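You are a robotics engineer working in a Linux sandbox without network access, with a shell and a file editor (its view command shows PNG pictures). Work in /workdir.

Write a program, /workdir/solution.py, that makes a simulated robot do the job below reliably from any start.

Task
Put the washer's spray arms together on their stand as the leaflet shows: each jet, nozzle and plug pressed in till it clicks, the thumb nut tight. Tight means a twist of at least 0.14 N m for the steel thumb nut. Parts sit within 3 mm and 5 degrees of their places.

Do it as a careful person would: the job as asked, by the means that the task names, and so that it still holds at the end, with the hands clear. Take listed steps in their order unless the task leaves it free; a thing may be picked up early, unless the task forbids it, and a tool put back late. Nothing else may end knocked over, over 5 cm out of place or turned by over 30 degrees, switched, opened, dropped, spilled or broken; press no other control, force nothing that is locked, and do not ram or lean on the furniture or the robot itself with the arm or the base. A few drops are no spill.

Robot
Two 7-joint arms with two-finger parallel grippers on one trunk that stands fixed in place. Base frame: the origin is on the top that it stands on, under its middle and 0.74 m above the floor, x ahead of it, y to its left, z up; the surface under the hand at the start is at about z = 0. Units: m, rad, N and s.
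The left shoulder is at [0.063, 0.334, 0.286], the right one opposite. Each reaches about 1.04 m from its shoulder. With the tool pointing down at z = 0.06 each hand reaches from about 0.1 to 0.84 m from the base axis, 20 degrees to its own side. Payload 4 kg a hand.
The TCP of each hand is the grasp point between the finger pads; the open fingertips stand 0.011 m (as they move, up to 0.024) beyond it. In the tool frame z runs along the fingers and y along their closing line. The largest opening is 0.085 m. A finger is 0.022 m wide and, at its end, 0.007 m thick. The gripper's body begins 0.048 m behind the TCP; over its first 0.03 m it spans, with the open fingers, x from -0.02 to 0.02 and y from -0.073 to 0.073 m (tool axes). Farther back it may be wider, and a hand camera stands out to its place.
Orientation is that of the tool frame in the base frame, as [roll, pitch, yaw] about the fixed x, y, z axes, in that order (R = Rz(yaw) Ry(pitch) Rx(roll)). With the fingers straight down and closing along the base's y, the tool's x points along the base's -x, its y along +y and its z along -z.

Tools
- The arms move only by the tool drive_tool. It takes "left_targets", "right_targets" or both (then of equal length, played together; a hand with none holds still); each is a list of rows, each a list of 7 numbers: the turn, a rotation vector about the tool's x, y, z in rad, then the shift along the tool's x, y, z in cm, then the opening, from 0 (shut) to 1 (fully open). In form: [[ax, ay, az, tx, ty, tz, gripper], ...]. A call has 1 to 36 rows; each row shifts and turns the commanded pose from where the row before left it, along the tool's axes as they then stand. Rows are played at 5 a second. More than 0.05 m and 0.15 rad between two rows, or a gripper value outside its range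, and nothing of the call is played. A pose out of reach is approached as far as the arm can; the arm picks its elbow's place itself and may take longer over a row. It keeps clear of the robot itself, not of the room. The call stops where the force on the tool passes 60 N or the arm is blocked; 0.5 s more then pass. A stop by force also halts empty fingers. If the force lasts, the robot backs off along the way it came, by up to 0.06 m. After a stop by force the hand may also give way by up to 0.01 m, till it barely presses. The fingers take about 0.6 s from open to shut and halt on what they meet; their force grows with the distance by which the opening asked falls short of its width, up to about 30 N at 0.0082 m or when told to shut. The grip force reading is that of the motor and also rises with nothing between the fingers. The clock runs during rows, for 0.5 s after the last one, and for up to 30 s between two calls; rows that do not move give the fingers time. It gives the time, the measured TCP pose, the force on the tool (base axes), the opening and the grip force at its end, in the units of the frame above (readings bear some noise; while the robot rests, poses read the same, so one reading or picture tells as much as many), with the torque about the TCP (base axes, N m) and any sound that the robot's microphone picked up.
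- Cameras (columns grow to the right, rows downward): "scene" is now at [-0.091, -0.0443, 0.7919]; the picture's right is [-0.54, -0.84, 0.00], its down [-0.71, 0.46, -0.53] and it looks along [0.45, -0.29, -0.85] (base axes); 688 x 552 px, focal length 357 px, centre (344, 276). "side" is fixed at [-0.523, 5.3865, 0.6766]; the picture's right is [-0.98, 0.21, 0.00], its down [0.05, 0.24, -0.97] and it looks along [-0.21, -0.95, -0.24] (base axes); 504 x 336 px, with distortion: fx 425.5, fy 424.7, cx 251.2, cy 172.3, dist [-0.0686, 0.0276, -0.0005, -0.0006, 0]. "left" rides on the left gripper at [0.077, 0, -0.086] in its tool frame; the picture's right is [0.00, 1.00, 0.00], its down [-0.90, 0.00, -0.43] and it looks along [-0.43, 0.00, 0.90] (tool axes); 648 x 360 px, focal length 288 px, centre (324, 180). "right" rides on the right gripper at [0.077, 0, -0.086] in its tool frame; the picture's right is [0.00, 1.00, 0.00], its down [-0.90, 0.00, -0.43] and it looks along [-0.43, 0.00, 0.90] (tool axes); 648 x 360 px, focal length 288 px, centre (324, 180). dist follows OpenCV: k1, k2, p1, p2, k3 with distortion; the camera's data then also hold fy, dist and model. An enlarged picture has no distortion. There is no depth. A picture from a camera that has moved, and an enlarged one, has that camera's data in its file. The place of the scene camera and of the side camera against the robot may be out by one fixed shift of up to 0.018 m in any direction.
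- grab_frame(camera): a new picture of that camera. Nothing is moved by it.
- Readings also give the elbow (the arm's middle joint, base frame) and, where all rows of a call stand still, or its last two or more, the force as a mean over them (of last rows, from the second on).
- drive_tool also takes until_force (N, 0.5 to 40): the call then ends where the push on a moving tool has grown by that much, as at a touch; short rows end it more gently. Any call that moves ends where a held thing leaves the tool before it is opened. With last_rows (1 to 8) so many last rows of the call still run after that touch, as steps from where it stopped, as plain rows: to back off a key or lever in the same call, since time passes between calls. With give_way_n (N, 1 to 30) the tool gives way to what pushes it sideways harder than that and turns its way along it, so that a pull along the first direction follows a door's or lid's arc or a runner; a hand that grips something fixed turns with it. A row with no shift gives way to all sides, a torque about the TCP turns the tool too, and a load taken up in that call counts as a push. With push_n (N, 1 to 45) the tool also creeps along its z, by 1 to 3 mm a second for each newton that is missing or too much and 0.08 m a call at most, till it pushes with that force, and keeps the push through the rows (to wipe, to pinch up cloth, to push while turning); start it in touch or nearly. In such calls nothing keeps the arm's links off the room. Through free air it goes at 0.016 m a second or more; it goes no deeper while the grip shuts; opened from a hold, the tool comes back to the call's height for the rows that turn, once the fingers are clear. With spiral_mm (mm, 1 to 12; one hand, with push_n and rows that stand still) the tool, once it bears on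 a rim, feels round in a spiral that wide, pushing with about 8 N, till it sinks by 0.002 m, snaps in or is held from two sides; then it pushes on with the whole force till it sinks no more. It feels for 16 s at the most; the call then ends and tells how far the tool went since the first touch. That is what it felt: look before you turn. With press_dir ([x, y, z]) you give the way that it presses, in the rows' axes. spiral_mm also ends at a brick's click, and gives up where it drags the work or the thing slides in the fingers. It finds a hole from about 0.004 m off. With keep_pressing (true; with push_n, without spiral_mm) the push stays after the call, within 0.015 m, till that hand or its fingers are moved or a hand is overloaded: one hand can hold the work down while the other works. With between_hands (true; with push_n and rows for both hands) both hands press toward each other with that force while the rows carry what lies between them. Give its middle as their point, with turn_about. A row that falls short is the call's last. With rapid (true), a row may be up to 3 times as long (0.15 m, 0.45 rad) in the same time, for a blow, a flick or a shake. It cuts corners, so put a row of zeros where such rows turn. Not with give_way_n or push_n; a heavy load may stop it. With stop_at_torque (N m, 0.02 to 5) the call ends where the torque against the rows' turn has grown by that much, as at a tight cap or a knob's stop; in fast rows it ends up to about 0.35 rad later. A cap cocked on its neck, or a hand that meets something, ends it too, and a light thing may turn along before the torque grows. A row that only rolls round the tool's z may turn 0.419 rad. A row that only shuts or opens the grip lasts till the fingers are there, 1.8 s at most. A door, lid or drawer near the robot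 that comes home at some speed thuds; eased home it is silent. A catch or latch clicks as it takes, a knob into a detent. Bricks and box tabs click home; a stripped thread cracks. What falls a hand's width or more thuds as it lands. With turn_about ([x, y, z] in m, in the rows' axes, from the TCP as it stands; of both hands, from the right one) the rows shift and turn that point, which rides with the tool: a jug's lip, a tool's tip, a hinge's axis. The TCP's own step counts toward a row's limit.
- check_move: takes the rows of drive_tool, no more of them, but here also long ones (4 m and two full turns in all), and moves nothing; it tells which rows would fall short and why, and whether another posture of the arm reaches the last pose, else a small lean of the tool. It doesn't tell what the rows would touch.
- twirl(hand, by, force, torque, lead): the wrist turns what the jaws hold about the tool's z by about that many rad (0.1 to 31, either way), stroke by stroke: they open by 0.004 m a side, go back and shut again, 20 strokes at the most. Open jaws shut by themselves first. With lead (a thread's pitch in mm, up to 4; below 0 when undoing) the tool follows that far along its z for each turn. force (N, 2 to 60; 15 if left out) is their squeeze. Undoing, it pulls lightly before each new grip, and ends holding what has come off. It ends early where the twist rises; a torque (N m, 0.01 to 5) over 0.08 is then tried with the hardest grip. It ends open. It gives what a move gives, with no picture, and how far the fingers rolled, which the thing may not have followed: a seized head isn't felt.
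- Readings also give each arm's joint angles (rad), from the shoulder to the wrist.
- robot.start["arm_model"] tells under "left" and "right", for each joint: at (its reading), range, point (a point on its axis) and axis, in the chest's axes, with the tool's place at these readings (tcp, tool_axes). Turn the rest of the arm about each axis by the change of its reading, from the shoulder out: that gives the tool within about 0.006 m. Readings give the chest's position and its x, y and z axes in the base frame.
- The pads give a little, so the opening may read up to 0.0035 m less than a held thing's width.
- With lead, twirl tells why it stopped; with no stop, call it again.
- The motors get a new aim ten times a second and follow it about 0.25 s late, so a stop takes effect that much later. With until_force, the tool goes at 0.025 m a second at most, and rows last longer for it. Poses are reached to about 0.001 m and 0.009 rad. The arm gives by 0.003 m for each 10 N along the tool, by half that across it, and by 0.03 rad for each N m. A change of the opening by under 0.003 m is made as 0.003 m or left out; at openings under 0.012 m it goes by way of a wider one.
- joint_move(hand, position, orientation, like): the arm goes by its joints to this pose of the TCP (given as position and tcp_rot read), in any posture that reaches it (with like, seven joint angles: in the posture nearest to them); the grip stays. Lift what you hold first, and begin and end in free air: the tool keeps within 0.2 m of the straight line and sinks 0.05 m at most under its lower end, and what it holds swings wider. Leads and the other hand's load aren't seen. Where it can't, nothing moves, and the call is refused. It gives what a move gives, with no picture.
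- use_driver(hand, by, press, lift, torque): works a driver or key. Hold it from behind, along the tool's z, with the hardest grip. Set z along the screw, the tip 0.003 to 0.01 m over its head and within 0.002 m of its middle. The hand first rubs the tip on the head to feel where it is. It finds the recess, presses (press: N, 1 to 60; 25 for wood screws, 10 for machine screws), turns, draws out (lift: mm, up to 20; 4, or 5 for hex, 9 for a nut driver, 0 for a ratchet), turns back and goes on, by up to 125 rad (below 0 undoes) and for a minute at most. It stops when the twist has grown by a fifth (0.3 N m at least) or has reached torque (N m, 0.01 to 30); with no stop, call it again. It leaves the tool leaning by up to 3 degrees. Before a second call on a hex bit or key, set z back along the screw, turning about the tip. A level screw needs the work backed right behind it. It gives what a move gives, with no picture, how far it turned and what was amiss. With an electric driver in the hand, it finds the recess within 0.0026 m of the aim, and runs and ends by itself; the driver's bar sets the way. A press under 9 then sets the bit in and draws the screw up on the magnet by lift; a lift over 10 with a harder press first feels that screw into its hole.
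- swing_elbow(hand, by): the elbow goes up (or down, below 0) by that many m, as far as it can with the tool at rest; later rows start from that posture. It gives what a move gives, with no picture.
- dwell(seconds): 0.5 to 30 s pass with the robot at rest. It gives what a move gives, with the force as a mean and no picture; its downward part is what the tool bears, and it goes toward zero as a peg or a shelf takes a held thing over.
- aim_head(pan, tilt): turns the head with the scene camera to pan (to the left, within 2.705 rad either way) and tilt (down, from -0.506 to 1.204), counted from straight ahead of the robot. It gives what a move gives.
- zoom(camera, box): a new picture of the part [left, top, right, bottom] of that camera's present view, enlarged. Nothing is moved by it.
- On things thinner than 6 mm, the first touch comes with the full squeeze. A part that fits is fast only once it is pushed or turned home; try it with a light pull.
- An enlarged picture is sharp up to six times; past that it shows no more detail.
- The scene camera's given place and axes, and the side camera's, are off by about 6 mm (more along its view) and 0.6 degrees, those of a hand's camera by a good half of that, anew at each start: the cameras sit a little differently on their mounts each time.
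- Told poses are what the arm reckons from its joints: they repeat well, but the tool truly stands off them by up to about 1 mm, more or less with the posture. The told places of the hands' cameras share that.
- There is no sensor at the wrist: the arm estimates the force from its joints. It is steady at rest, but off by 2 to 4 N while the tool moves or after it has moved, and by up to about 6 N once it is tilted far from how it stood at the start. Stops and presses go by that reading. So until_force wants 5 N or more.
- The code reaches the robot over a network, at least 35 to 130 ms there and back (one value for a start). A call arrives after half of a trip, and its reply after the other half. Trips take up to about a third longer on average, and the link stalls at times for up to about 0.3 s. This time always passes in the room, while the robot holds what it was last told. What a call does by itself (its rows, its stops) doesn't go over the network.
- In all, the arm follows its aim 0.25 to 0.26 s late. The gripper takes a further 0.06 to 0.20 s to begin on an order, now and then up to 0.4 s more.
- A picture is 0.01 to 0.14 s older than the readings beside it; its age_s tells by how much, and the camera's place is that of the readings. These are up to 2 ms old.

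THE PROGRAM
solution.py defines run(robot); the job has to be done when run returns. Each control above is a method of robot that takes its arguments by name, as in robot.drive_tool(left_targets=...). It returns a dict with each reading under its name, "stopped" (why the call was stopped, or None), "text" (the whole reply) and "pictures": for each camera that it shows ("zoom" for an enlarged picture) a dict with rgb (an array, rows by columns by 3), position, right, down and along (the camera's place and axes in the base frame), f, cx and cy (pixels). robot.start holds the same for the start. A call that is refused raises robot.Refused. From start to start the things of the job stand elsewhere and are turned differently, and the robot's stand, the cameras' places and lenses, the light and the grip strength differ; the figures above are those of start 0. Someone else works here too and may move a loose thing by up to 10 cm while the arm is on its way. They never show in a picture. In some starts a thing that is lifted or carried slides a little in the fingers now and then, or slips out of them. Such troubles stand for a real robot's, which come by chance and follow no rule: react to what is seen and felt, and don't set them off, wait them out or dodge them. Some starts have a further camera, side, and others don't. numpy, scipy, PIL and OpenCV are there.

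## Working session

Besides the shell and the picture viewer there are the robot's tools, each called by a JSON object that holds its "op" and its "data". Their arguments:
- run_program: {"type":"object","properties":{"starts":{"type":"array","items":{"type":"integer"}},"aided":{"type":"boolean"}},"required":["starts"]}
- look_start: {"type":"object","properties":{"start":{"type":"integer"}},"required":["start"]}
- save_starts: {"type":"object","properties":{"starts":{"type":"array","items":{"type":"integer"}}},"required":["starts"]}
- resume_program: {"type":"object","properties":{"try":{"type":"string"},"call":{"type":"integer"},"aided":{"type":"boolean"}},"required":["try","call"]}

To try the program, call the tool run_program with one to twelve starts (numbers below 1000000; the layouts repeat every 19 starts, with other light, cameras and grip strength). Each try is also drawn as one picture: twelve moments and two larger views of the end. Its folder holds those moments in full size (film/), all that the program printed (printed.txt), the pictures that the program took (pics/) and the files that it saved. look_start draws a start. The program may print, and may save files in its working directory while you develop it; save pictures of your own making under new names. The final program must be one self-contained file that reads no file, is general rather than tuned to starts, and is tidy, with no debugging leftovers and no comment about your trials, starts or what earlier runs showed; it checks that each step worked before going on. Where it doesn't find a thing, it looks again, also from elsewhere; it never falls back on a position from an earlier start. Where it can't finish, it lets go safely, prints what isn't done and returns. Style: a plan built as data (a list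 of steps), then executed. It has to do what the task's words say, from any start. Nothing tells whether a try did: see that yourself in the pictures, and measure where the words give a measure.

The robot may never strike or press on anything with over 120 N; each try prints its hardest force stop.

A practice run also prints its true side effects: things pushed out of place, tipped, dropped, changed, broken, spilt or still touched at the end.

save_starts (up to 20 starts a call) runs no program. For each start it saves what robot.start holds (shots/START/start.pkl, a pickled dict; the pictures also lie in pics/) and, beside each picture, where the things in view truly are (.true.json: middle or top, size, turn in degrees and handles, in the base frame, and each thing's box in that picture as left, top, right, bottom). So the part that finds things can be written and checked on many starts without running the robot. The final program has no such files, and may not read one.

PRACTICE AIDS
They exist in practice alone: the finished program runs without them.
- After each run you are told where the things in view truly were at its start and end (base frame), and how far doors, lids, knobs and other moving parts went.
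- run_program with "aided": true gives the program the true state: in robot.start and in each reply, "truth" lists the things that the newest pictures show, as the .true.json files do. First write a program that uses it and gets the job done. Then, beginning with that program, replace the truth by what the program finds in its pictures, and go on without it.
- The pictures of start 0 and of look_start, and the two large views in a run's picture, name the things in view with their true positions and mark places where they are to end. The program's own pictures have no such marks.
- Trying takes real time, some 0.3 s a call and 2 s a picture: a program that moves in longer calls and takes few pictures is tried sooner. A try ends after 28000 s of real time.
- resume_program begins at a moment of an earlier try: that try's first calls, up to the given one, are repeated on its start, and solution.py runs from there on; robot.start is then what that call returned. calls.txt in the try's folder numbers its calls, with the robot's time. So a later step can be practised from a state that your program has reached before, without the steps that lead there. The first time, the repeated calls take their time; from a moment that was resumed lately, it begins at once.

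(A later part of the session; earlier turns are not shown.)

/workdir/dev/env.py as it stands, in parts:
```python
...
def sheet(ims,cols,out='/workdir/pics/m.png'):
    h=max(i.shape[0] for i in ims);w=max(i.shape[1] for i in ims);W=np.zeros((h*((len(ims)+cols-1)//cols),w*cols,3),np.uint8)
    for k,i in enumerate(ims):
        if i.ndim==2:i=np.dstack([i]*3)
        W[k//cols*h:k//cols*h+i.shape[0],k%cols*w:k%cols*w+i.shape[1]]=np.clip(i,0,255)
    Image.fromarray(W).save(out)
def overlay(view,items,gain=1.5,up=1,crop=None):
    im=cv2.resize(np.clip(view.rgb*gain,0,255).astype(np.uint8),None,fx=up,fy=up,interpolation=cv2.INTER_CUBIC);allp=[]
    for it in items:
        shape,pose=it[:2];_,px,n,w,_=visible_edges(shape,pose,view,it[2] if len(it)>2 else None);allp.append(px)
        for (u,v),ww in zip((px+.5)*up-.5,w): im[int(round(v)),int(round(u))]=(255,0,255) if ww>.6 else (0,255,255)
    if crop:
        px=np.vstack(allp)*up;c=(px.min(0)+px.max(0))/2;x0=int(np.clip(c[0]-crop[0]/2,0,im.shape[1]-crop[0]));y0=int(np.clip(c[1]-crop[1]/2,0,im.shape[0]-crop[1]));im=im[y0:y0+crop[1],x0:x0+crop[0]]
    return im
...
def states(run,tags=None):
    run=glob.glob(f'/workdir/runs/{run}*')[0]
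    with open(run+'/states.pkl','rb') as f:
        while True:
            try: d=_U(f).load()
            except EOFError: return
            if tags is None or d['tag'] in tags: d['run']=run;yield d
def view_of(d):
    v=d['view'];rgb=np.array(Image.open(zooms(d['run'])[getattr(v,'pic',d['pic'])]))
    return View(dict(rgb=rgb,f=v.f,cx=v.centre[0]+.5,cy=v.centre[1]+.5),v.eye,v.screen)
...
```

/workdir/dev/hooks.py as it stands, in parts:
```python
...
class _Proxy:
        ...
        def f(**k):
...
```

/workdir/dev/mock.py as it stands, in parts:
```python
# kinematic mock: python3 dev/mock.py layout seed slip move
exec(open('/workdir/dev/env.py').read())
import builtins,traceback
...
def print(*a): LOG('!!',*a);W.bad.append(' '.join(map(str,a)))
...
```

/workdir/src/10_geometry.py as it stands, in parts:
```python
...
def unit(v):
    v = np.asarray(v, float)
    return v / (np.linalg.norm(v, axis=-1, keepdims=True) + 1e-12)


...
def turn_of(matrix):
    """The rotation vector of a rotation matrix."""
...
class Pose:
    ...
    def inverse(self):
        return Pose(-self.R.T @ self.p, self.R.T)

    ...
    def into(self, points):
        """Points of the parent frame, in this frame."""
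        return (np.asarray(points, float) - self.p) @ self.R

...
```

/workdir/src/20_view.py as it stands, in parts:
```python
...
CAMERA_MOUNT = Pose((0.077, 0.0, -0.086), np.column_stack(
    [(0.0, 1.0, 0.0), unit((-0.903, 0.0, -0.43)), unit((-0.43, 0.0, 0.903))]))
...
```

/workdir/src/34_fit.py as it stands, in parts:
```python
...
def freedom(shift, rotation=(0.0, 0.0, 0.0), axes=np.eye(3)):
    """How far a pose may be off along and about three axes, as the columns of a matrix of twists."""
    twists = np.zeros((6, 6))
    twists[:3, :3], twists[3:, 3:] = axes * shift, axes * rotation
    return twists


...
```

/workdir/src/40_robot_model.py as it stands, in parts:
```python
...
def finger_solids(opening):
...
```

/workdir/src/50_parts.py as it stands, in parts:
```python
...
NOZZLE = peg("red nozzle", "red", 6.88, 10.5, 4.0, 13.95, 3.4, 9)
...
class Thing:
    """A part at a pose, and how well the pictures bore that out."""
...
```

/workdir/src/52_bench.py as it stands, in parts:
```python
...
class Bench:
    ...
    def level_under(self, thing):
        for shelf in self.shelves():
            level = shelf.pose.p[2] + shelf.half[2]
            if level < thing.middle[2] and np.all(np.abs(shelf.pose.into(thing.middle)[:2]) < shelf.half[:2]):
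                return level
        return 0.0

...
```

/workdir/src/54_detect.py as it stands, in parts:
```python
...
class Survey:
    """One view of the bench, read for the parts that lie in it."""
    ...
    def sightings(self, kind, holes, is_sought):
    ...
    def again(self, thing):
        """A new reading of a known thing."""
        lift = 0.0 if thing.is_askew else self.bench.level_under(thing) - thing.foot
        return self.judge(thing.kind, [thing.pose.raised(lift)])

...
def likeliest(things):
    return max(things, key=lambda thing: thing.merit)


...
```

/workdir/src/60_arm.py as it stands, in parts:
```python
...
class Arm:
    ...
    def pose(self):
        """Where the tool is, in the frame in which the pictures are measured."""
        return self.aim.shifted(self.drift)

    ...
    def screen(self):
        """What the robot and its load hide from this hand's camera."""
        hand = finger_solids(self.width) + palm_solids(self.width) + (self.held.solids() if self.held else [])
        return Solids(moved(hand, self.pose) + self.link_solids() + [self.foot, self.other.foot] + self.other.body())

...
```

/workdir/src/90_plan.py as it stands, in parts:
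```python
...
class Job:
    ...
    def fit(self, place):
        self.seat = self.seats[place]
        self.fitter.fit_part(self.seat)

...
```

```bash
cd /workdir; awk -F'[# ]' '$2>640 && $2<830' runs/050_start38/log.txt | grep -v 'survey pic.*boards 2 $' | cut -c1-180 | head -110
```

```text
#645 950s >> drive_tool {} ['heard: snap']
#645 950s  bear right -0.4:0 1.0:0 2.0:0 3.3:0 4.4:0 5.5:0 6.0:1 6.0:3 6.0:6 6.5:10 6.7:11 7.2:13 10.9:11
#645 950s  felt -3.5
#646 951s STEP fit the spacer sleeve (0, 0, 58) real 1794 cpu 249
#648 957s  travel right True [ 504.9 -491.3   71. ] yaw -90 lean -15 0.1s
#650 957s   survey pic 79 2.0s loose 9 boards 2 ['m0.87 [-0.1 -1.1 -0.8] ']
#653 963s  feel short 0.5 F [1.7 0.2 2. ] w 37.8
#655 966s  gripped spacer sleeve -0.27 cost 0.27 w 26.1
#657 969s  travel right True [ 375.2 -455.   174.2] yaw -90 lean -16 0.2s
#659 969s   hold pic 80 sup 0.79 seen 1.00 size 0.9 moved [ 1.2 -0.2  2. ] [ 0.3  0.4 -0.1] 
#659 969s   seat pic 80 sup 0.73 seen 0.19 size 1.3 shift [-0.2  1.  -0.6] yaw -0.04
#664 975s  feel short 1.2 F [1.8 0.5 0.9] w 26.1
#664 975s  lowered height -0.9
#667 977s   seat pic 81 sup 0.72 seen 0.18 size 1.2 shift [-0.1  1.2 -0.5] yaw -0.02
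#667 977s   seated pic 81 sup 0.79 seen 0.51 size 0.3 height -0.8 tilt 0.5 
#667 977s STEP fit the rinse arm (0, 0, 80) real 1833 cpu 254
#669 984s  travel right True [ 126.2 -502.7  118.4] yaw -129 lean -23 0.1s
#671 984s   survey pic 82 2.7s loose 8 boards 2 ['m0.83 [ 0.3 -0.1 -0.6] ']
#674 994s  feel short 0.7 F [2.9 0.5 1.8] w 35.5
#676 997s  gripped rinse arm -0.40 cost 1.45 w 24.2
#678 1002s  travel right True [ 382.7 -450.   166.4] yaw -0 lean -23 0.3s
#680 1002s   hold pic 83 sup 0.85 seen 0.79 size 0.5 moved [1.6 0.  1.8] [ 0.1 -0.   0.1] 
#680 1002s   seat pic 83 sup 0.74 seen 0.18 size 1.2 shift [-0.3  1.2 -0.8] yaw 0.00
#683 1004s   hold pic 84 sup 0.85 seen 0.79 size 0.3 moved [-0.2 -0.   0.4] [ 0.1 -0.   0.1] 
#683 1004s   seat pic 84 sup 0.73 seen 0.18 size 1.2 shift [-0.4  0.8 -0.8] yaw 0.01
#688 1009s  feel short 0.9 F [-2.7 -0.5  0.2] w 24.2
#688 1009s  lowered height 0.3
#691 1011s   seat pic 85 sup 0.75 seen 0.28 size 1.3 shift [-0.5  1.1 -0.8] yaw -0.01
#691 1011s   seated pic 85 sup 0.81 seen 0.65 size 0.9 height -0.6 tilt 0.2 
#691 1011s STEP fit the red nozzle (58, 0, 96) real 1891 cpu 263
#694 1021s  travel right True [ 371.7 -697.7   59.9] yaw 30 lean 52 0.1s
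#696 1021s   survey pic 86 1.5s loose 7 boards 2 ['m0.90 [-1.  -3.1 -0.5] ']
#700 1026s  feel short 0.6 F [4.1 1.4 2.5] w 26.1
#702 1028s  gripped red nozzle 0.90 cost 0.00 w 14.0
#704 1038s  travel right True [ 451.2 -445.3  135.3] yaw 15 lean -38 0.2s
#706 1038s   hold pic 87 sup 0.70 seen 0.88 size -0.1 moved [-3.  -0.2 -2.2] [-0.  -0.1  0. ] 
#706 1038s   seat pic 87 sup 0.74 seen 0.21 size 1.5 shift [-1.1  0.6 -1.5] yaw 0.21
#706 1038s !! fit the red nozzle: the red nozzle could not be lined up
#708 1040s  berths 276 5.9s
#710 1056s  travel right True [ 419.3 -660.3   56.7] yaw 60 lean 52 0.3s
#712 1058s  feel short 0.9 F [3.7 1.2 3.2] w 14.0
#714 1060s  laid down [  50.  -200.     6.9]
#718 1062s   survey pic 88 1.0s loose 7 boards 2 ['m0.90 [ 3.7  0.1 -0.6] ']
#721 1066s  feel short 0.3 F [3.8 0.1 2.9] w 24.6
#724 1069s !! fit the red nozzle: the fingers did not close on the red nozzle
#727 1072s  travel right True [ 412.1 -739.8   59.9] yaw 60 lean 52 0.2s
#729 1072s   survey pic 89 0.8s loose 7 boards 2 ['m0.91 [ 0.  -0.2  0.2] ']
#733 1077s  feel short 0.5 F [3.4 1.1 3.4] w 26.1
#736 1080s !! fit the red nozzle: the fingers did not close on the red nozzle
#739 1084s  travel right True [ 420.2 -664.6   58.3] yaw 60 lean 58 0.1s
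#741 1084s   survey pic 90 1.1s loose 6 boards 2 []
#741 1084s  search red nozzle 4 [ 0.4 -0.6  0. ]
#742 1090s  travel right True [ 327.1 -700.   256.6] yaw -0 lean 15 0.1s
#744 1090s  berths 192 4.4s
#746 1107s  travel right True [ 431.6 -711.7   60.5] yaw -47 lean 0 0.1s
#748 1107s   survey pic 93 0.7s loose 7 boards 2 ['m0.91 [-0.  -0.2 -0.4] ']
#752 1112s  feel short 0.3 F [ 0.5 -0.1  0.9] w 26.1
#754 1114s  gripped red nozzle 0.00 cost 0.00 w 13.7
#756 1120s  travel right True [ 465.9 -648.6   56.3] yaw -120 lean -0 0.1s
#758 1123s  feel short 0.6 F [0.  0.1 0.6] w 13.7
#760 1124s  laid down [  90.  -200.     6.9]
#763 1139s  travel right True [ 457.4 -663.4   59.9] yaw 60 lean 52 0.1s
#765 1139s   survey pic 94 1.3s loose 7 boards 2 ['m0.90 [ 2.   1.1 -0.5] ']
#769 1144s  feel short 0.7 F [4.3 1.3 3.2] w 26.5
#772 1147s !! fit the red nozzle: the fingers did not close on the red nozzle
#776 1149s   survey pic 95 0.9s loose 6 boards 2 []
#776 1149s  search red nozzle 4 [ 0.5 -0.6  0. ]
#777 1153s  travel right True [ 448.5 -751.5  256.6] yaw 45 lean 15 0.1s
#779 1153s  berths 180 3.5s
#781 1169s  travel right True [ 202.2 -823.2   60.5] yaw -80 lean 0 0.2s
#783 1169s   survey pic 98 1.0s loose 7 boards 2 ['m0.90 [ 1.2 -2.9 -0.4] ']
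#787 1175s  feel short 0.8 F [1.  0.2 1.3] w 26.1
#789 1177s  gripped red nozzle 0.00 cost 0.00 w 14.0
#791 1183s  travel right True [ 425.8 -688.6   56.4] yaw -120 lean -0 0.2s
#793 1186s  feel short 0.3 F [ 1.5 -0.1  1.6] w 14.0
#795 1187s  laid down [  50.  -240.     6.9]
#798 1201s  travel right True [ 417.3 -703.4   59.9] yaw 60 lean 52 0.1s
#800 1201s   survey pic 99 1.4s loose 7 boards 2 ['m0.88 [ 2.1  1.7 -0.6] ']
#804 1206s  feel short 0.4 F [3.6 0.8 2.7] w 26.9
#807 1209s !! fit the red nozzle: the fingers did not close on the red nozzle
#811 1211s   survey pic 100 1.1s loose 7 boards 2 ['m0.87 [3.7 5.2 0.1] ']
#815 1218s  feel short 1.5 F [2.7 1.6 2.5] w 26.1
#818 1221s !! fit the red nozzle: the fingers did not close on the red nozzle
#822 1223s   survey pic 101 1.0s loose 7 boards 2 ['m0.90 [ 2.   7.4 -0.1] ']
#824 1226s  travel right True [ 423.4 -687.9   59.9] yaw 53 lean 52 0.0s
#826 1228s  feel short 1.6 F [4.2 0.3 3.2] w 26.1
#828 1231s  gripped red nozzle 0.90 cost 0.09 w 13.7
```

```bash
cd /workdir; grep -h 'mount' runs/050_start3[1-9]/log.txt runs/050_start4*/log.txt | cut -c1-80 | paste - - ; grep -E 'hold pic|gripped' runs/050_start38/log.txt | cut -c1-130 | head -70; ls runs/050_start38; sed -n 722,725p runs/050_start38/calls.txt | cut -c1-300
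```

```text
#7 16s mount [-1.8  1.6  5.9] sup 0.78	#31 92s mount [-1.2 -0.3  4. ] sup 0.95
#7 26s mount [-0.5 -1.2 -0.1] sup 0.89	#35 126s mount [-3.2 -3.6  0.2] sup 0.84
#6 12s mount [-3.  -0.7 -0.2] sup 0.95	#18 34s mount [-4.8 -1.8 10. ] sup 0.98
#6 14s mount [-0.3 -1.8  7.4] sup 0.78	#21 57s mount [ 4.1  1.5 -1.5] sup 0.89
#7 16s mount [ 0.5 -0.8  0. ] sup 0.73	#12 21s mount [ 0.4 -1.1 -0.2] sup 0.92
#40 97s mount [-0.   1.6 -6.7] sup 0.86	#7 28s mount [-2.1  2.9  3.9] sup 0.89
#33 117s mount [-3.4  0.1  2.5] sup 0.96	#6 14s mount [ 4.9  0.4 -5.5] sup 0.90
#30 94s mount [ 1.3  1.5 -2.1] sup 0.97	#7 13s mount [ 6.4  1.  -7.3] sup 0.81
#36 103s mount [-2.4  2.1 -2.7] sup 0.88	#7 28s mount [ 0.5 -1.9 -1.6] sup 0.94
#55 176s mount [ 1.6 -2.4 -3.8] sup 0.85	#6 27s mount [-3.   0.3 -0.8] sup 0.79
#33 118s mount [0.1 1.3 6.6] sup 0.87	#7 27s mount [ 3.9 -1.1 -8.1] sup 0.90
#35 124s mount [-2.8 -3.2  4. ] sup 0.96	#6 13s mount [2.1 0.  0.2] sup 0.93
#39 120s mount [ 2.7 -0.1  2.4] sup 0.97	
#50 155s  gripped blue jet -0.27 cost 1.93 w 25.0
#66 188s  gripped red nozzle -0.27 cost 0.22 w 12.9
#84 224s  gripped red nozzle -0.68 cost 0.83 w 14.0
#102 251s  gripped bearing ring -0.68 cost 0.68 w 34.7
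#106 256s   hold pic 24 sup 0.86 seen 0.90 size 0.4 moved [ 0.4 -0.1  1. ] [-0.1  0.2  0. ] 
#123 281s  gripped wash arm -0.40 cost 0.93 w 35.9
#127 286s   hold pic 27 sup 0.64 seen 0.66 size 0.9 moved [ 0.1 -0.   1.5] [-0.  -0.3 -0.1] 
#130 288s   hold pic 28 sup 0.64 seen 0.66 size 0.6 moved [-0.5 -0.1  0.6] [ 0.  -0.1  0.2] 
#149 317s  gripped blue jet 0.90 cost 0.00 w 16.8
#153 327s   hold pic 31 sup 0.71 seen 0.88 size 0.0 moved [1.9 0.3 1.3] [-0.9 -1.   0.7] 
#156 328s   hold pic 32 sup 0.70 seen 0.95 size -0.0 moved [ 0.1 -0.1  0. ] [ 0.   0.2 -0. ] 
#164 334s   hold pic 33 sup 0.74 seen 0.96 size -0.0 moved [ 0. -0. -0.] [-0.1  0.   0. ] 
#174 342s   hold pic 34 sup 0.72 seen 0.63 size 0.2 moved [-0.2  0.1 -0. ] [-0.1 -1.8  0.1] 
#202 374s  gripped blue jet 0.90 cost 0.00 w 16.8
#208 385s   hold pic 37 sup 0.67 seen 0.93 size 0.2 moved [-0.3  0.1 -0.1] [-0.2  0.   0.1] 
#211 386s   hold pic 38 sup 0.64 seen 1.00 size 0.2 moved [-0.1 -0.1  0. ] [ 0.2 -0.3 -0.2] 
#219 391s   hold pic 39 sup 0.64 seen 1.00 size 0.2 moved [ 0.  -0.   0.1] [ 0.   0.2 -0. ] 
#231 400s   hold pic 40 sup 0.61 seen 0.65 size 0.5 moved [-0.1  0.1  0.2] [-0.5 -0.6  0.4] 
#261 443s  gripped blue jet 0.90 cost 0.48 w 16.8
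#266 456s   hold pic 43 sup 0.69 seen 0.88 size 0.0 moved [0.  0.1 0. ] [-0.3 -0.1  0.2] 
#274 462s   hold pic 44 sup 0.71 seen 0.89 size -0.0 moved [-0.1 -0.  -0.1] [ 0.2 -0.1 -0.1] 
#286 472s   hold pic 45 sup 0.66 seen 0.67 size 0.4 moved [-0.6  0.3 -0.2] [ 0.3 -3.8 -0.2] 
#316 507s  gripped blue jet 0.00 cost 0.00 w 16.8
#336 545s  gripped blue jet 0.90 cost 0.00 w 16.8
#342 556s   hold pic 49 sup 0.69 seen 1.00 size 0.3 moved [-0.3 -0.1 -0.1] [ 0.7  0.4 -0.5] 
#345 557s   hold pic 50 sup 0.69 seen 0.93 size 0.3 moved [-0.1  0.2  0.1] [-0.8 -0.3  0.7] 
#352 562s   hold pic 51 sup 0.69 seen 0.92 size 0.3 moved [-0.   0.   0.1] [ 0.  0. -0.] 
#363 570s   hold pic 52 sup 0.62 seen 0.64 size 0.6 moved [-0.2  0.1  0.2] [ 0.  -0.7 -0. ] 
#395 616s  gripped orange jet 0.00 cost 0.01 w 16.8
#411 647s  gripped orange jet 0.90 cost 0.00 w 16.8
#416 661s   hold pic 56 sup 0.62 seen 0.89 size -0.1 moved [0.1 0.1 0. ] [-1.  -0.8  0.8] 
#423 666s   hold pic 57 sup 0.65 seen 0.89 size -0.1 moved [ 0.1  0.  -0. ] [ 0.2  0.2 -0.1] 
#434 674s   hold pic 58 sup 0.66 seen 0.68 size 0.0 moved [-0.3  0.1 -0.2] [-0.2 -1.5  0.2] 
#463 720s  gripped orange jet 0.27 cost 0.22 w 16.8
#484 771s  gripped orange jet 0.90 cost 0.55 w 16.8
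#488 781s   hold pic 62 sup 0.63 seen 0.93 size 0.4 moved [-0.3  0.  -0. ] [-0.1 -0.2  0.1] 
#491 782s   hold pic 63 sup 0.65 seen 0.87 size 0.4 moved [0.2 0.4 0.3] [-0.  -0.1  0. ] 
#499 788s   hold pic 64 sup 0.63 seen 0.98 size 0.3 moved [-0.4 -0.4 -0.2] [ 0.2 -0.3 -0.2] 
#510 796s   hold pic 65 sup 0.54 seen 0.70 size -0.5 moved [ 1.4 -0.3  0.8] [ 1.6 -7.3 -1. ] 
#541 838s  gripped black end plug 0.90 cost 0.32 w 17.9
#545 849s   hold pic 68 sup 0.70 seen 0.87 size 0.3 moved [-0.4 -0.6 -0.2] [ 1.  -0.7 -0.8] 
#548 850s   hold pic 69 sup 0.69 seen 0.91 size 0.2 moved [-0.   0.2  0.1] [ 0.2 -0.1 -0.2] 
#556 856s   hold pic 70 sup 0.66 seen 0.97 size 0.2 moved [-0.2 -0.1 -0. ] [ 0.4 -0.4 -0.3] 
#567 865s   hold pic 71 sup 0.65 seen 0.72 size 0.5 moved [-0.2  0.4  0.1] [-0.3 -0.6  0.2] 
#598 903s  gripped black end plug 0.78 cost 1.48 w 17.9
#603 916s   hold pic 74 sup 0.67 seen 1.00 size 0.3 moved [-0.8  0.3 -0.4] [-0.4 -0.4  0.4] 
#606 917s   hold pic 75 sup 0.65 seen 1.00 size 0.3 moved [-0.1  0.   0.1] [-0.2 -0.1  0.2] 
#614 923s   hold pic 76 sup 0.73 seen 0.90 size 0.3 moved [-0.1  0.1  0.1] [ 0.2 -0.1 -0.2] 
#624 931s   hold pic 77 sup 0.74 seen 0.67 size 0.2 moved [-0.1 -0.   0.1] [-0.1 -0.1  0.1] 
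#655 966s  gripped spacer sleeve -0.27 cost 0.27 w 26.1
#659 969s   hold pic 80 sup 0.79 seen 1.00 size 0.9 moved [ 1.2 -0.2  2. ] [ 0.3  0.4 -0.1] 
#676 997s  gripped rinse arm -0.40 cost 1.45 w 24.2
#680 1002s   hold pic 83 sup 0.85 seen 0.79 size 0.5 moved [1.6 0.  1.8] [ 0.1 -0.   0.1] 
#683 1004s   hold pic 84 sup 0.85 seen 0.79 size 0.3 moved [-0.2 -0.   0.4] [ 0.1 -0.   0.1] 
#702 1028s  gripped red nozzle 0.90 cost 0.00 w 14.0
#706 1038s   hold pic 87 sup 0.70 seen 0.88 size -0.1 moved [-3.  -0.2 -2.2] [-0.  -0.1  0. ] 
#754 1114s  gripped red nozzle 0.00 cost 0.00 w 13.7
#789 1177s  gripped red nozzle 0.00 cost 0.00 w 14.0
#828 1231s  gripped red nozzle 0.90 cost 0.09 w 13.7
#834 1240s   hold pic 102 sup 0.75 seen 0.91 size 0.1 moved [-0.6 -0.2 -0.4] [ 1.1 -0.1 -0.8] 
#837 1241s   hold pic 103 sup 0.77 seen 0.87 size 0.1 moved [-0.1 -0.  -0. ] [ 0.  -0.1 -0. ] 
#844 1246s   hold pic 104 sup 0.73 seen 0.89 size 0.1 moved [-0.1 -0.  -0. ] [ 0.  -0.3 -0. ] 
#854 1254s   hold pic 105 sup 0.68 seen 0.69 size -0.1 moved [-0.1  0.  -0.1] [ 0.   0.1 -0. ] 
#885 1292s  gripped red nozzle 0.27 cost 0.22 w 13.3
#919 1349s  gripped red nozzle 0.00 cost 0.15 w 13.7
#953 1394s  gripped red nozzle 0.00 cost 0.00 w 13.7
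#970 1416s  gripped red nozzle 0.90 cost 0.01 w 13.3
#974 1426s   hold pic 115 sup 0.78 seen 0.77 size 0.2 moved [-0.7 -0.1 -0.4] [ 0.3 -0.1 -0.3] 
#977 1427s   hold pic 116 sup 0.77 seen 0.77 size 0.2 moved [-0.1  0.  -0. ] [-0.  -0.3  0. ] 
#984 1432s   hold pic 117 sup 0.77 seen 0.76 size 0.2 moved [-0.1  0.1  0. ] [-0.3 -0.2  0.2] 
calls.txt
film
film.png
log.txt
pics
printed.txt
solution.py
states.pkl
722 1067.2 s drive_tool
723 1068.1 s drive_tool
724 1068.9 s drive_tool
725 1069.8 s drive_tool
```

```bash
cd /workdir; cat > /tmp/a.py <<'E'
exec(open('dev/env.py').read())
ims=[]
for d in states('050_start38',('survey','hold')):
    v=d['view']
    if d['tag']=='survey' and v.pic in (86,88,89,90,94,95,99,100,101):
        vv=view_of(d);b=d['bench'];f=d['focus']
        S=Survey(vv,b);t=S.again(f)
        im=overlay(vv,[(NOZZLE.shape,f.pose)],gain=1.3)
        cv2.putText(im,'%d'%v.pic,(5,20),0,.6,(0,255,0),1);ims.append(cv2.resize(im,None,fx=.72,fy=.72))
sheet(ims,3)
E
python3 /tmp/a.py
```

```text
(no output)
```

View /workdir/pics/m.png

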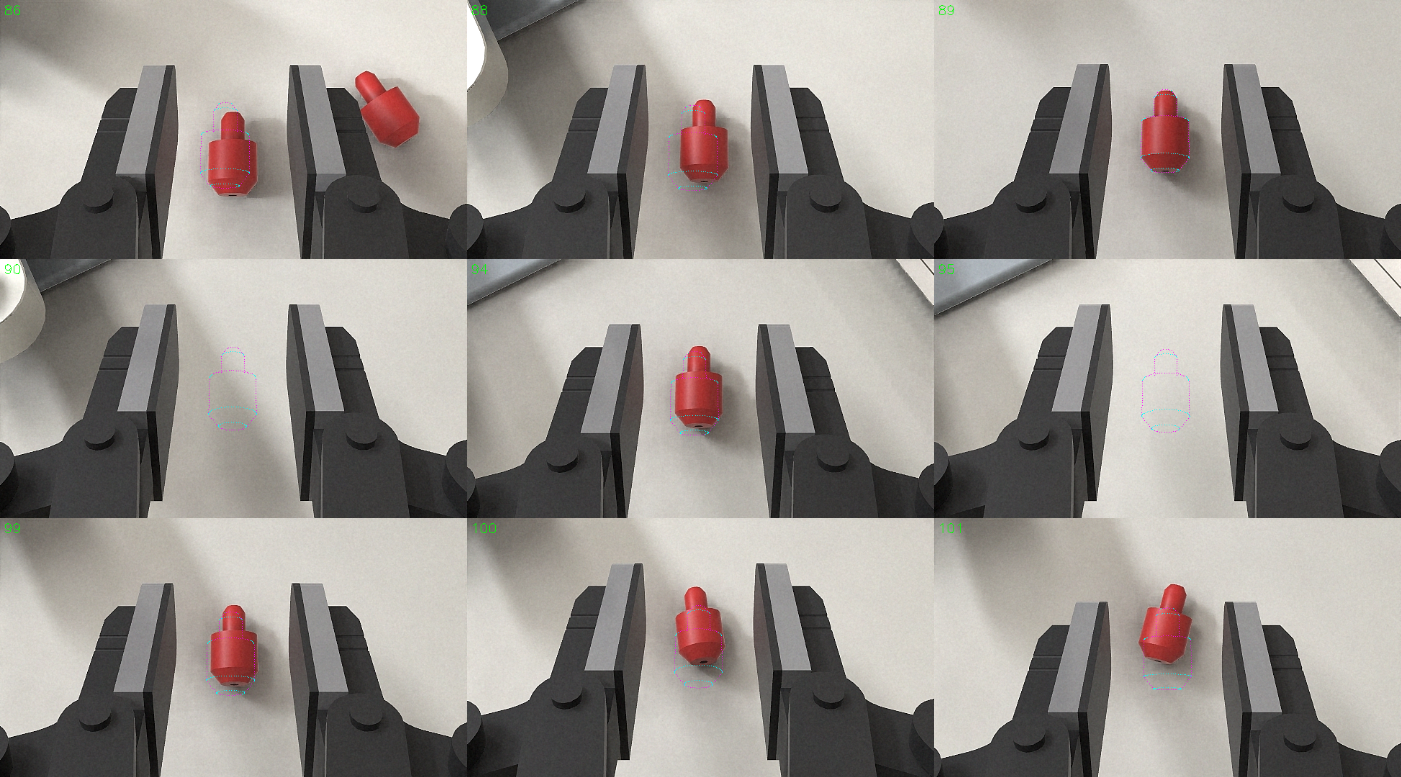

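```bash
cd /workdir; cat src/34_fit.py | sed -n 1,119p; cat src/74_gauges.py | head -50
```

```text
# ---------------------------------------------------------------- fitting shapes to pictures

Fit = namedtuple("Fit", "pose support seen state")


def freedom(shift, rotation=(0.0, 0.0, 0.0), axes=np.eye(3)):
    """How far a pose may be off along and about three axes, as the columns of a matrix of twists."""
    twists = np.zeros((6, 6))
    twists[:3, :3], twists[3:, 3:] = axes * shift, axes * rotation
    return twists


def twisted(pose, twist):
    return Pose(pose.p + twist[:3], turn(twist[3:]) @ pose.R)


def visible_edges(shape, pose, view, screen):
    """The edge points in a view: their places, pixels, normals in the picture and weights; and the share in view."""
    points, tangents, weights = shape.edges(pose.into(view.eye.p))
    points = pose.out(points)
    pixels = view.pixels(points)
    runs = view.pixels(points + 0.0005 * tangents @ pose.R.T) - pixels
    keep = view.holds(pixels, 3.0) & (view.eye.into(points)[:, 2] > 0.02)
    for solids in (view.screen, screen):
        if solids is not None and keep.any():
            keep[keep] = ~solids.hide(view.eye.p, points[keep] + 0.001 * unit(view.eye.p - points[keep]))
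    lengths = np.linalg.norm(runs, axis=1) * np.maximum(view.eye.into(points)[:, 2], 0.02) / view.f / 0.0005
    weights = weights * np.minimum(lengths, 1.0)
    normals = unit(runs[keep])[:, ::-1] * (1.0, -1.0)
    return points[keep], pixels[keep], normals, weights[keep], weights[keep].sum() / (weights.sum() + 1e-9)


def edge_candidates(view, pixels, normals, reach):
    """Offsets along each normal at which the colour changes sharply, and how much each counts (0 to 1)."""
    offsets = np.arange(-reach - 2.0, reach + 3.0)
    middles = pixels[:, None] + offsets[:, None] * normals[:, None]
    along = normals[:, None, ::-1] * (1.0, -1.0)
    profiles = sum(view.sample(view.smooth, middles + k * along) for k in (-1.5, 0.0, 1.5)) / 3
    slopes = np.linalg.norm(profiles[:, 2:] - profiles[:, :-2], axis=2) / 2
    before, here, after = slopes[:, :-2], slopes[:, 1:-1], slopes[:, 2:]
    is_peak = (here >= before) & (here > after)
    places = offsets[2:-2] + 0.5 * (before - after) / np.minimum(before - 2 * here + after, -1e-6) * is_peak
    strengths = here ** 4 / (here ** 4 + view.faint ** 4) * is_peak
    return places, strengths * np.sqrt(here / (ndimage.maximum_filter1d(here, 9, axis=1) + 1e-6))


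def fit(sights, pose, twists, screen=None, start=None, reaches=(8, 4, 3, 2)):
    """The pose near `pose` in which the shapes lie best on their views' edges; `sights` pairs shapes and views.
    Also tells the share of the edges that were found, the share that was in view and how much of each twist it took."""
    now = start or pose
    state = np.linalg.lstsq(twists, np.concatenate([now.p - pose.p, turn_of(now.R @ pose.R.T)]), rcond=None)[0]
    for reach in reaches:
        rows, seen = [], 0.0
        for shape, view in sights:
            points, pixels, normals, weights, share = visible_edges(shape, now, view, screen)
            seen = max(seen, share)
            if len(points) < 4:
                continue
            motions = twists[:3].T[:, None] + np.cross(twists[3:].T[:, None], points - now.p)
            slopes = np.einsum("kni,ni->nk", view.pixels(points + 0.01 * motions) - pixels, normals) / 0.01
            noise = math.hypot(0.4, 0.00006 / view.pixel_size(points.mean(0)))
            rows.append((slopes, *edge_candidates(view, pixels, normals, reach), weights,
                         np.full(len(points), noise), np.full(len(points), 1 / (1 + weights.sum() / 60))))
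        if not rows:
            return Fit(now, 0.0, 0.0, state)
        slopes, places, strengths, weights, noise, thinning = (np.concatenate(column) for column in zip(*rows))
        step, every = np.zeros(len(state)), np.arange(len(slopes))
        for width in np.geomspace(0.6 * reach, 0.3 * reach, 4):
            misses = places - (slopes @ step)[:, None]
            merits = strengths * np.exp(-0.5 * (misses / np.maximum(width, 1.5 * noise)[:, None]) ** 2)
            best = merits.argmax(1)
            trust = merits[every, best] * weights * thinning / noise ** 2
            knowledge = slopes.T @ (slopes * trust[:, None]) + np.eye(len(state))
            step = np.linalg.solve(knowledge, slopes.T @ (trust * places[every, best]) - state)
        state += step
        now = twisted(pose, twists @ state)
    support = float(merits[every, best] @ weights / weights.sum())
    return Fit(now, support, seen, state)


def lattice(reach, step, axes=np.eye(3)):
    """Shifts on a grid that reaches so far along each of three axes."""
    ticks_along = [step * np.arange(-math.floor(r / step + 0.5), math.floor(r / step + 0.5) + 1) for r in reach]
    return np.stack(np.meshgrid(*ticks_along), -1).reshape(-1, 3) @ axes.T


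def scan(shape, poses, views, reach, step, screen=None, axes=np.eye(3), count=1):
    """The few of the poses, each shifted over a grid, whose edges agree best with the views', best first."""
    shifts, found = lattice(reach, step, axes), []
    for pose in poses:
        scores, total = np.zeros(len(shifts)), 1e-9
        for view in views:
            points, _, normals, weights, _ = visible_edges(shape, pose, view, screen)
            if len(points) < 4:
                continue
            stride = math.ceil(len(points) / 200)
            points, normals, weights = points[::stride], normals[::stride], stride * weights[::stride]
            field, scale = view.edge_field(step / view.pixel_size(points.mean(0)))
            pixels = (view.pixels(points + shifts[:, None]) + 0.5) * scale - 0.5
            doubled = np.column_stack([normals[:, 0] ** 2 - normals[:, 1] ** 2, 2 * normals[:, 0] * normals[:, 1]])
            scores += np.einsum("kni,ni->k", view.sample(field, pixels, cv2.BORDER_CONSTANT), doubled * weights[:, None])
            total += weights.sum()
        for _ in range(count):
            best = scores.argmax()
            found.append((scores[best] / total, pose.shifted(shifts[best])))
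            scores[np.linalg.norm(shifts - shifts[best], axis=1) < 2.5 * step] = -1e9
    return [pose for _, pose in sorted(found, key=lambda entry: -entry[0])[:count]]


def best_fit(shape, starts, views, twists, screen=None, reaches=(6, 4, 3, 2), prior=None, size_doubt=0.007):
    """The best supported of the fits from several starts; each is its own prior unless one is given.
    How large a shape looks tells little of its distance, so a shift along the line of sight is fitted and left out."""
    sights, fits = [(shape, view) for view in views], []
    for start in starts:
        blur = np.concatenate([size_doubt * (start.p - views[0].eye.p), np.zeros(3)])
        result = fit(sights, prior or start, np.column_stack([twists, blur]), screen, start, reaches)
        fits.append(result._replace(pose=result.pose.shifted(-blur[:3] * result.state[-1])))
    return max(fits, key=lambda result: result.support * math.sqrt(min(result.seen, 0.5))
               * math.exp(-0.02 * result.state @ result.state if prior else 0.0))
# ---------------------------------------------------------------- measuring at the stand

TOPPLED = 0.72


def measure_hold(arm, view, screen=()):
    """How the held part truly lies between the fingers: about as it was taken, or else swivelled far from that."""
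    held, shape = arm.held, arm.held.kind.shape
    screen = finger_solids(arm.width) + palm_solids(arm.width) + moved(screen, arm.pose.inverse())
    own = view.seen_from(arm.pose, Solids(screen))
    skew, size_doubt = (0.05, 0.04) if held.kind.form == "peg" else (0.01, 0.01)
    twists = freedom((0.0012, 0.0004, 0.0012), (skew, 0.1, skew))
    sight_axes = axis_pose(held.middle, (held.middle - own.eye.p) * (1.0, 0.0, 1.0)).R
    reach = (0.006, 0.0, 0.0 if held.kind.form == "peg" else 0.006)

    def search(pitches, rolls, prior):
        poses = [swivelled(held, arm.width, pitch, roll).pose for pitch in pitches for roll in rolls]
        starts = [held.pose] + scan(shape, poses, [own], reach, 0.0008, axes=sight_axes, count=3)
        return best_fit(shape, starts, [own], twists, None, (12, 8, 5, 3, 2), prior, size_doubt)

    near = search(np.linspace(-0.09, 0.09, 7) if held.kind.form == "bar" else np.linspace(-0.4, 0.4, 9), [0.0], held.pose)
    if near.support > 0.55:
        return near
    rolls = np.linspace(-0.2, 0.2, 5) if held.kind.form == "peg" else [0.0]
    far = search(np.linspace(-0.8, 0.8, 41 if held.kind.form == "bar" else 17), rolls, None)
    return far if far.support > max(near.support + 0.12, 0.5) else near


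def measure_seat(bench, view, seat):
    """Where a view shows a seat: by the arm that has the hole, or by the stand and what sits on its spindle."""
    if seat.kind.form == "peg":
        last = max(number for number, thing in enumerate(bench.fitted) if thing.kind.form == "bar")
        marks = bench.fitted[last:]
        twists = freedom((0.001, 0.001, 0.0007), (0.003, 0.003, 0.01))
    else:
        marks = [thing for thing in bench.fitted if thing.kind.form == "washer"][-1:]
        twists = freedom((0.0015, 0.0015, 0.0007), (0.002, 0.002, 0.005))
    frame = Pose(seat.pose.p)
    shapes = [thing.kind.shape.at(frame.inverse() * thing.pose) for thing in marks]
    others = solids_of(thing for thing in bench.fitted + bench.loose if thing not in marks)
    if seat.kind.form == "peg":
        others += moved(STAND.solids, bench.stand)
    else:
        shapes.append(STAND.at(frame.inverse() * bench.stand))
    shape, screen = sum(shapes[1:], shapes[0]), Solids(others)
    starts = [frame] + scan(shape, [frame], [view], (0.004, 0.004, 0.0), 0.0008, screen, count=2)
    result = best_fit(shape, starts, [view], twists, screen, prior=frame)
    return result._replace(pose=result.pose * frame.inverse() * seat.pose)
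```

```bash
cd /workdir; cat > /tmp/a.py <<'E'
exec(open('dev/env.py').read())
for run in sys.argv[1:]:
  out=[]
  for d in states(run,('survey',)):
    v=d['view'];f=d['focus']
    if f is None or f.kind.form!='peg' or v.eye.p[2]>0.22: continue
    vv=view_of(d);b=d['bench']
    S=Survey(vv,b);t=likeliest([S.again(f)]+S.sightings(f.kind,[],False))
    if t.merit<0.6: continue
    ray=unit(t.middle-vv.eye.p)
    r=fit([(f.kind.shape,vv)],t.pose,freedom((0.01,0.01,0.01),(0.01,0.01,0.1)),None,None,(4,3,2,2))
    print(run[4:],v.pic,f.kind.name[:6],'eye',np.round(vv.eye.p*1000),'ray z %.2f'%ray[2],'free dz %.1f'%(1000*(Thing(f.kind,r.pose).foot-b.level_under(t))),'fixed dz %.1f'%(1000*(t.foot-b.level_under(t))),'sup %.2f'%r.support)
E
python3 /tmp/a.py 050_start38
```

```text
start38 20 blue j eye [ 323. -481.  137.] ray z -0.76 free dz -3.1 fixed dz -1.0 sup 0.84
start38 21 red no eye [ 406. -723.  130.] ray z -0.75 free dz -1.2 fixed dz -0.4 sup 0.88
start38 22 red no eye [ 397. -295.   89.] ray z -0.51 free dz -0.8 fixed dz -0.4 sup 0.85
start38 30 blue j eye [ 409. -684.  181.] ray z -0.98 free dz -5.0 fixed dz -0.9 sup 0.83
start38 36 blue j eye [495. -77. 182.] ray z -0.98 free dz -4.1 fixed dz -0.7 sup 0.83
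start38 42 blue j eye [505. -88. 173.] ray z -0.97 free dz -1.2 fixed dz -0.2 sup 0.80
start38 47 blue j eye [529. 100. 149.] ray z -0.88 free dz 0.0 fixed dz 0.0 sup 0.78
start38 48 blue j eye [ 505. -137.  182.] ray z -0.98 free dz -4.3 fixed dz -0.8 sup 0.88
start38 54 orange eye [ 233. -418.  150.] ray z -0.89 free dz 0.5 fixed dz 0.1 sup 0.82
start38 55 orange eye [ 258. -270.  173.] ray z -0.97 free dz -1.3 fixed dz -0.3 sup 0.84
start38 60 orange eye [125. -99. 167.] ray z -0.97 free dz -0.3 fixed dz -0.0 sup 0.86
start38 61 orange eye [ 442. -181.  183.] ray z -0.98 free dz -4.5 fixed dz -0.8 sup 0.90
start38 67 black  eye [ 564. -143.  183.] ray z -0.98 free dz -2.8 fixed dz -0.5 sup 0.89
start38 73 black  eye [ 561. -222.  185.] ray z -0.99 free dz -3.1 fixed dz -0.5 sup 0.87
start38 86 red no eye [ 358. -709.  181.] ray z -0.94 free dz -4.3 fixed dz -0.8 sup 0.92
start38 88 red no eye [ 412. -679.  182.] ray z -0.98 free dz -3.6 fixed dz -0.6 sup 0.90
start38 89 red no eye [ 403. -759.  183.] ray z -0.98 free dz -3.4 fixed dz -0.6 sup 0.91
start38 93 red no eye [ 487. -772.  154.] ray z -0.88 free dz -1.9 fixed dz -0.5 sup 0.91
start38 94 red no eye [ 449. -683.  183.] ray z -0.98 free dz -3.1 fixed dz -0.5 sup 0.90
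start38 98 red no eye [ 217. -903.  154.] ray z -0.89 free dz -2.3 fixed dz -0.5 sup 0.90
start38 99 red no eye [ 409. -723.  184.] ray z -0.98 free dz -3.5 fixed dz -0.6 sup 0.89
start38 100 red no eye [ 402. -735.  179.] ray z -0.95 free dz -3.0 fixed dz -0.5 sup 0.87
start38 101 red no eye [ 424. -703.  187.] ray z -0.99 free dz -3.7 fixed dz -0.6 sup 0.91
start38 107 red no eye [ 317. -570.  175.] ray z -0.96 free dz -3.3 fixed dz -0.6 sup 0.90
start38 108 red no eye [ 442. -618.  183.] ray z -0.98 free dz -3.5 fixed dz -0.6 sup 0.89
start38 109 red no eye [ 437. -617.  184.] ray z -0.97 free dz -3.8 fixed dz -0.6 sup 0.87
start38 110 red no eye [ 430. -741.  153.] ray z -0.87 free dz -2.9 fixed dz -0.7 sup 0.85
start38 111 red no eye [ 442. -700.  183.] ray z -0.98 free dz -3.3 fixed dz -0.6 sup 0.93
start38 112 red no eye [ 451. -684.  179.] ray z -0.93 free dz -2.8 fixed dz -0.5 sup 0.92
start38 113 red no eye [ 341. -763.  153.] ray z -0.87 free dz -2.5 fixed dz -0.6 sup 0.89
start38 114 red no eye [ 440. -659.  184.] ray z -0.98 free dz -3.3 fixed dz -0.6 sup 0.90
start38 120 red no eye [ 553. -638.  154.] ray z -0.86 free dz -2.1 fixed dz -0.5 sup 0.89
start38 121 red no eye [ 435. -671.  183.] ray z -0.98 free dz -3.5 fixed dz -0.6 sup 0.86
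start38 122 red no eye [ 418. -681.  179.] ray z -0.88 free dz -1.9 fixed dz -0.3 sup 0.87
start38 123 red no eye [ 536. -558.  153.] ray z -0.88 free dz -2.8 fixed dz -0.6 sup 0.83
start38 124 red no eye [ 443. -657.  183.] ray z -0.98 free dz -3.6 fixed dz -0.6 sup 0.91
start38 125 red no eye [ 449. -644.  179.] ray z -0.94 free dz -2.9 fixed dz -0.5 sup 0.90
start38 128 red no eye [ 294. -818.  148.] ray z -0.85 free dz -3.3 fixed dz -0.8 sup 0.84
start38 129 red no eye [ 448. -682.  182.] ray z -0.98 free dz -3.5 fixed dz -0.6 sup 0.89
start38 135 red no eye [ 449. -612.  153.] ray z -0.85 free dz -2.6 fixed dz -0.6 sup 0.81
start38 139 red no eye [ 451. -688.  186.] ray z -0.99 free dz -3.7 fixed dz -0.6 sup 0.88
start38 143 red no eye [ 282. -658.  183.] ray z -0.98 free dz -3.5 fixed dz -0.6 sup 0.88
start38 147 red no eye [ 281. -638.  182.] ray z -0.96 free dz -3.1 fixed dz -0.5 sup 0.86
start38 148 red no eye [ 339. -690.  184.] ray z -0.98 free dz -3.0 fixed dz -0.5 sup 0.93
start38 152 red no eye [ 143. -642.  183.] ray z -0.98 free dz -3.5 fixed dz -0.6 sup 0.87
start38 153 red no eye [ 129. -649.  180.] ray z -0.94 free dz -2.0 fixed dz -0.4 sup 0.88
```

```bash
cd /workdir; cat > /tmp/a.py <<'E'
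exec(open('dev/env.py').read())
for run in sys.argv[1:]:
  sc=next(states(run,('step',)))['fitter'];M={a.side:a.mount for a in sc.arms};out={'left':[],'right':[]};far={'left':[],'right':[]}
  for d in states(run,('survey',)):
    v=d['view'];f=d['focus']
    side='left' if np.linalg.norm(v.screen.members[0].pose.p-v.eye.p)<.2 and 0 else None
    # which arm: the finger solids are the first members
    fp=v.eye.into(v.screen.members[0].pose.p)
    def dist(m):
        tool=v.eye*m.inverse();return abs(tool.into(v.screen.members[0].pose.p)[0]-finger_solids(0.03)[0].pose.p[0])+abs((tool.R.T@v.screen.members[0].pose.R-finger_solids(0.03)[0].pose.R)[0,0])+abs(tool.into(v.screen.members[0].pose.p)[1]+tool.into(v.screen.members[len(finger_solids(.03))//2].pose.p)[1])*0
    side=min(M,key=lambda s:dist(M[s]))
    if f is None or f.kind.form!='peg' or v.eye.p[2]>0.22: continue
    if len(out[side])>=5: continue
    vv=view_of(d);b=d['bench']
    S=Survey(vv,b);t=S.again(f)
    if t.merit<0.6: continue
    ray=unit(t.middle-vv.eye.p)
    if ray[2]>-0.93: continue
    r=fit([(f.kind.shape,vv)],t.pose,freedom((0.01,0.01,0.01),(0.01,0.01,0.1)),None,None,(4,3,2,2))
    out[side].append(1000*(Thing(f.kind,r.pose).foot-b.level_under(t))/-ray[2])
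  for s in M:
    e=CAMERA_MOUNT.inverse()*M[s]
    print(run[4:],s,'mount in camera axes',np.round(e.p*1000,1),np.round(np.degrees(turn_of(e.R)),2),'free dz',np.round(out[s],1),flush=True)
E
(python3 /tmp/a.py 050_start3{1,2,3,4,5,6} > /tmp/o1 & python3 /tmp/a.py 050_start{37,38,39,40,41,42} > /tmp/o2; wait); cat /tmp/o1 /tmp/o2
```

```text
start31 left mount in camera axes [-0.3 -0.6  4.1] [ 0.21  0.11 -0.2 ] free dz [-0.7 -1.6]
start31 right mount in camera axes [ 1.6 -0.9  6.1] [-0.46 -0.23  0.  ] free dz [0.5]
start32 left mount in camera axes [-3.6  2.8  1.6] [-0.03  0.15 -0.06] free dz [0.8 0.5]
start32 right mount in camera axes [-1.2  0.5  0.1] [-0.14  0.11 -0.1 ] free dz []
start33 left mount in camera axes [-0.7  2.8  1.1] [-0.07  0.01  0.3 ] free dz [0.5 0.2 0.2]
start33 right mount in camera axes [-1.8  0.1 11.1] [-0.2  -0.14  0.1 ] free dz [-1.   0.1  2.9]
start34 left mount in camera axes [-1.8 -2.9  6.8] [-0.01 -0.48  0.01] free dz [ 0.3 -0.8 -0.1]
start34 right mount in camera axes [ 1.5 -3.1 -3.2] [-0.19  0.24  0.23] free dz [-1.2 -1.3]
start35 left mount in camera axes [ 1.6  2.9 -6. ] [-0.21  0.07  0.12] free dz [-1.7 -1.4]
start35 right mount in camera axes [-1.1 -0.3 -0.4] [-0.41  0.41  0.03] free dz [-2.6  0.  -0.5 -0.9]
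start36 left mount in camera axes [0.1 2.  3.7] [-0.03 -0.03 -0.03] free dz []
start36 right mount in camera axes [2.9 0.2 4.4] [-0.34  0.07  0.29] free dz [-1.2]
start37 left mount in camera axes [ 1.5 -0.2 -2.5] [-0.19 -0.19 -0.04] free dz [-1.5  0.2]
start37 right mount in camera axes [ 0.4 -2.1 -7.1] [-0.13  0.1   0.24] free dz [-0.7]
start38 left mount in camera axes [ 2.1  3.3 -1.4] [0.66 0.03 0.15] free dz []
start38 right mount in camera axes [ 1.  -2.6 -9.3] [0.15 0.05 0.  ] free dz [-3.1 -3.4 -3.3 -3.7 -3.7]
start39 left mount in camera axes [-2.4  0.2 -4.1] [-0.69  0.02 -0.11] free dz [-2.  -0.3]
start39 right mount in camera axes [-1.9  0.3 -1.6] [-0.39 -0.15 -0.05] free dz [-1.1 -0.7]
start40 left mount in camera axes [ 1.3 -3.   5.9] [-0.21  0.04 -0.03] free dz [-0.6  0.7]
start40 right mount in camera axes [0.3 3.1 0.6] [-0.35 -0.12  0.24] free dz [-1.3 -1.3  0.5]
start41 left mount in camera axes [-3.2  0.8  4.8] [-0.02 -0.16  0.32] free dz [0.4]
start41 right mount in camera axes [-1.1 -0.  -9. ] [-0.1   0.04 -0.15] free dz [-1.2]
start42 left mount in camera axes [-0.1 -3.5  1. ] [ 0.35 -0.19 -0.03] free dz [0.1]
start42 right mount in camera axes [ 0.  -1.9 -0.7] [-0.24 -0.2  -0.38] free dz [-1.8]
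```

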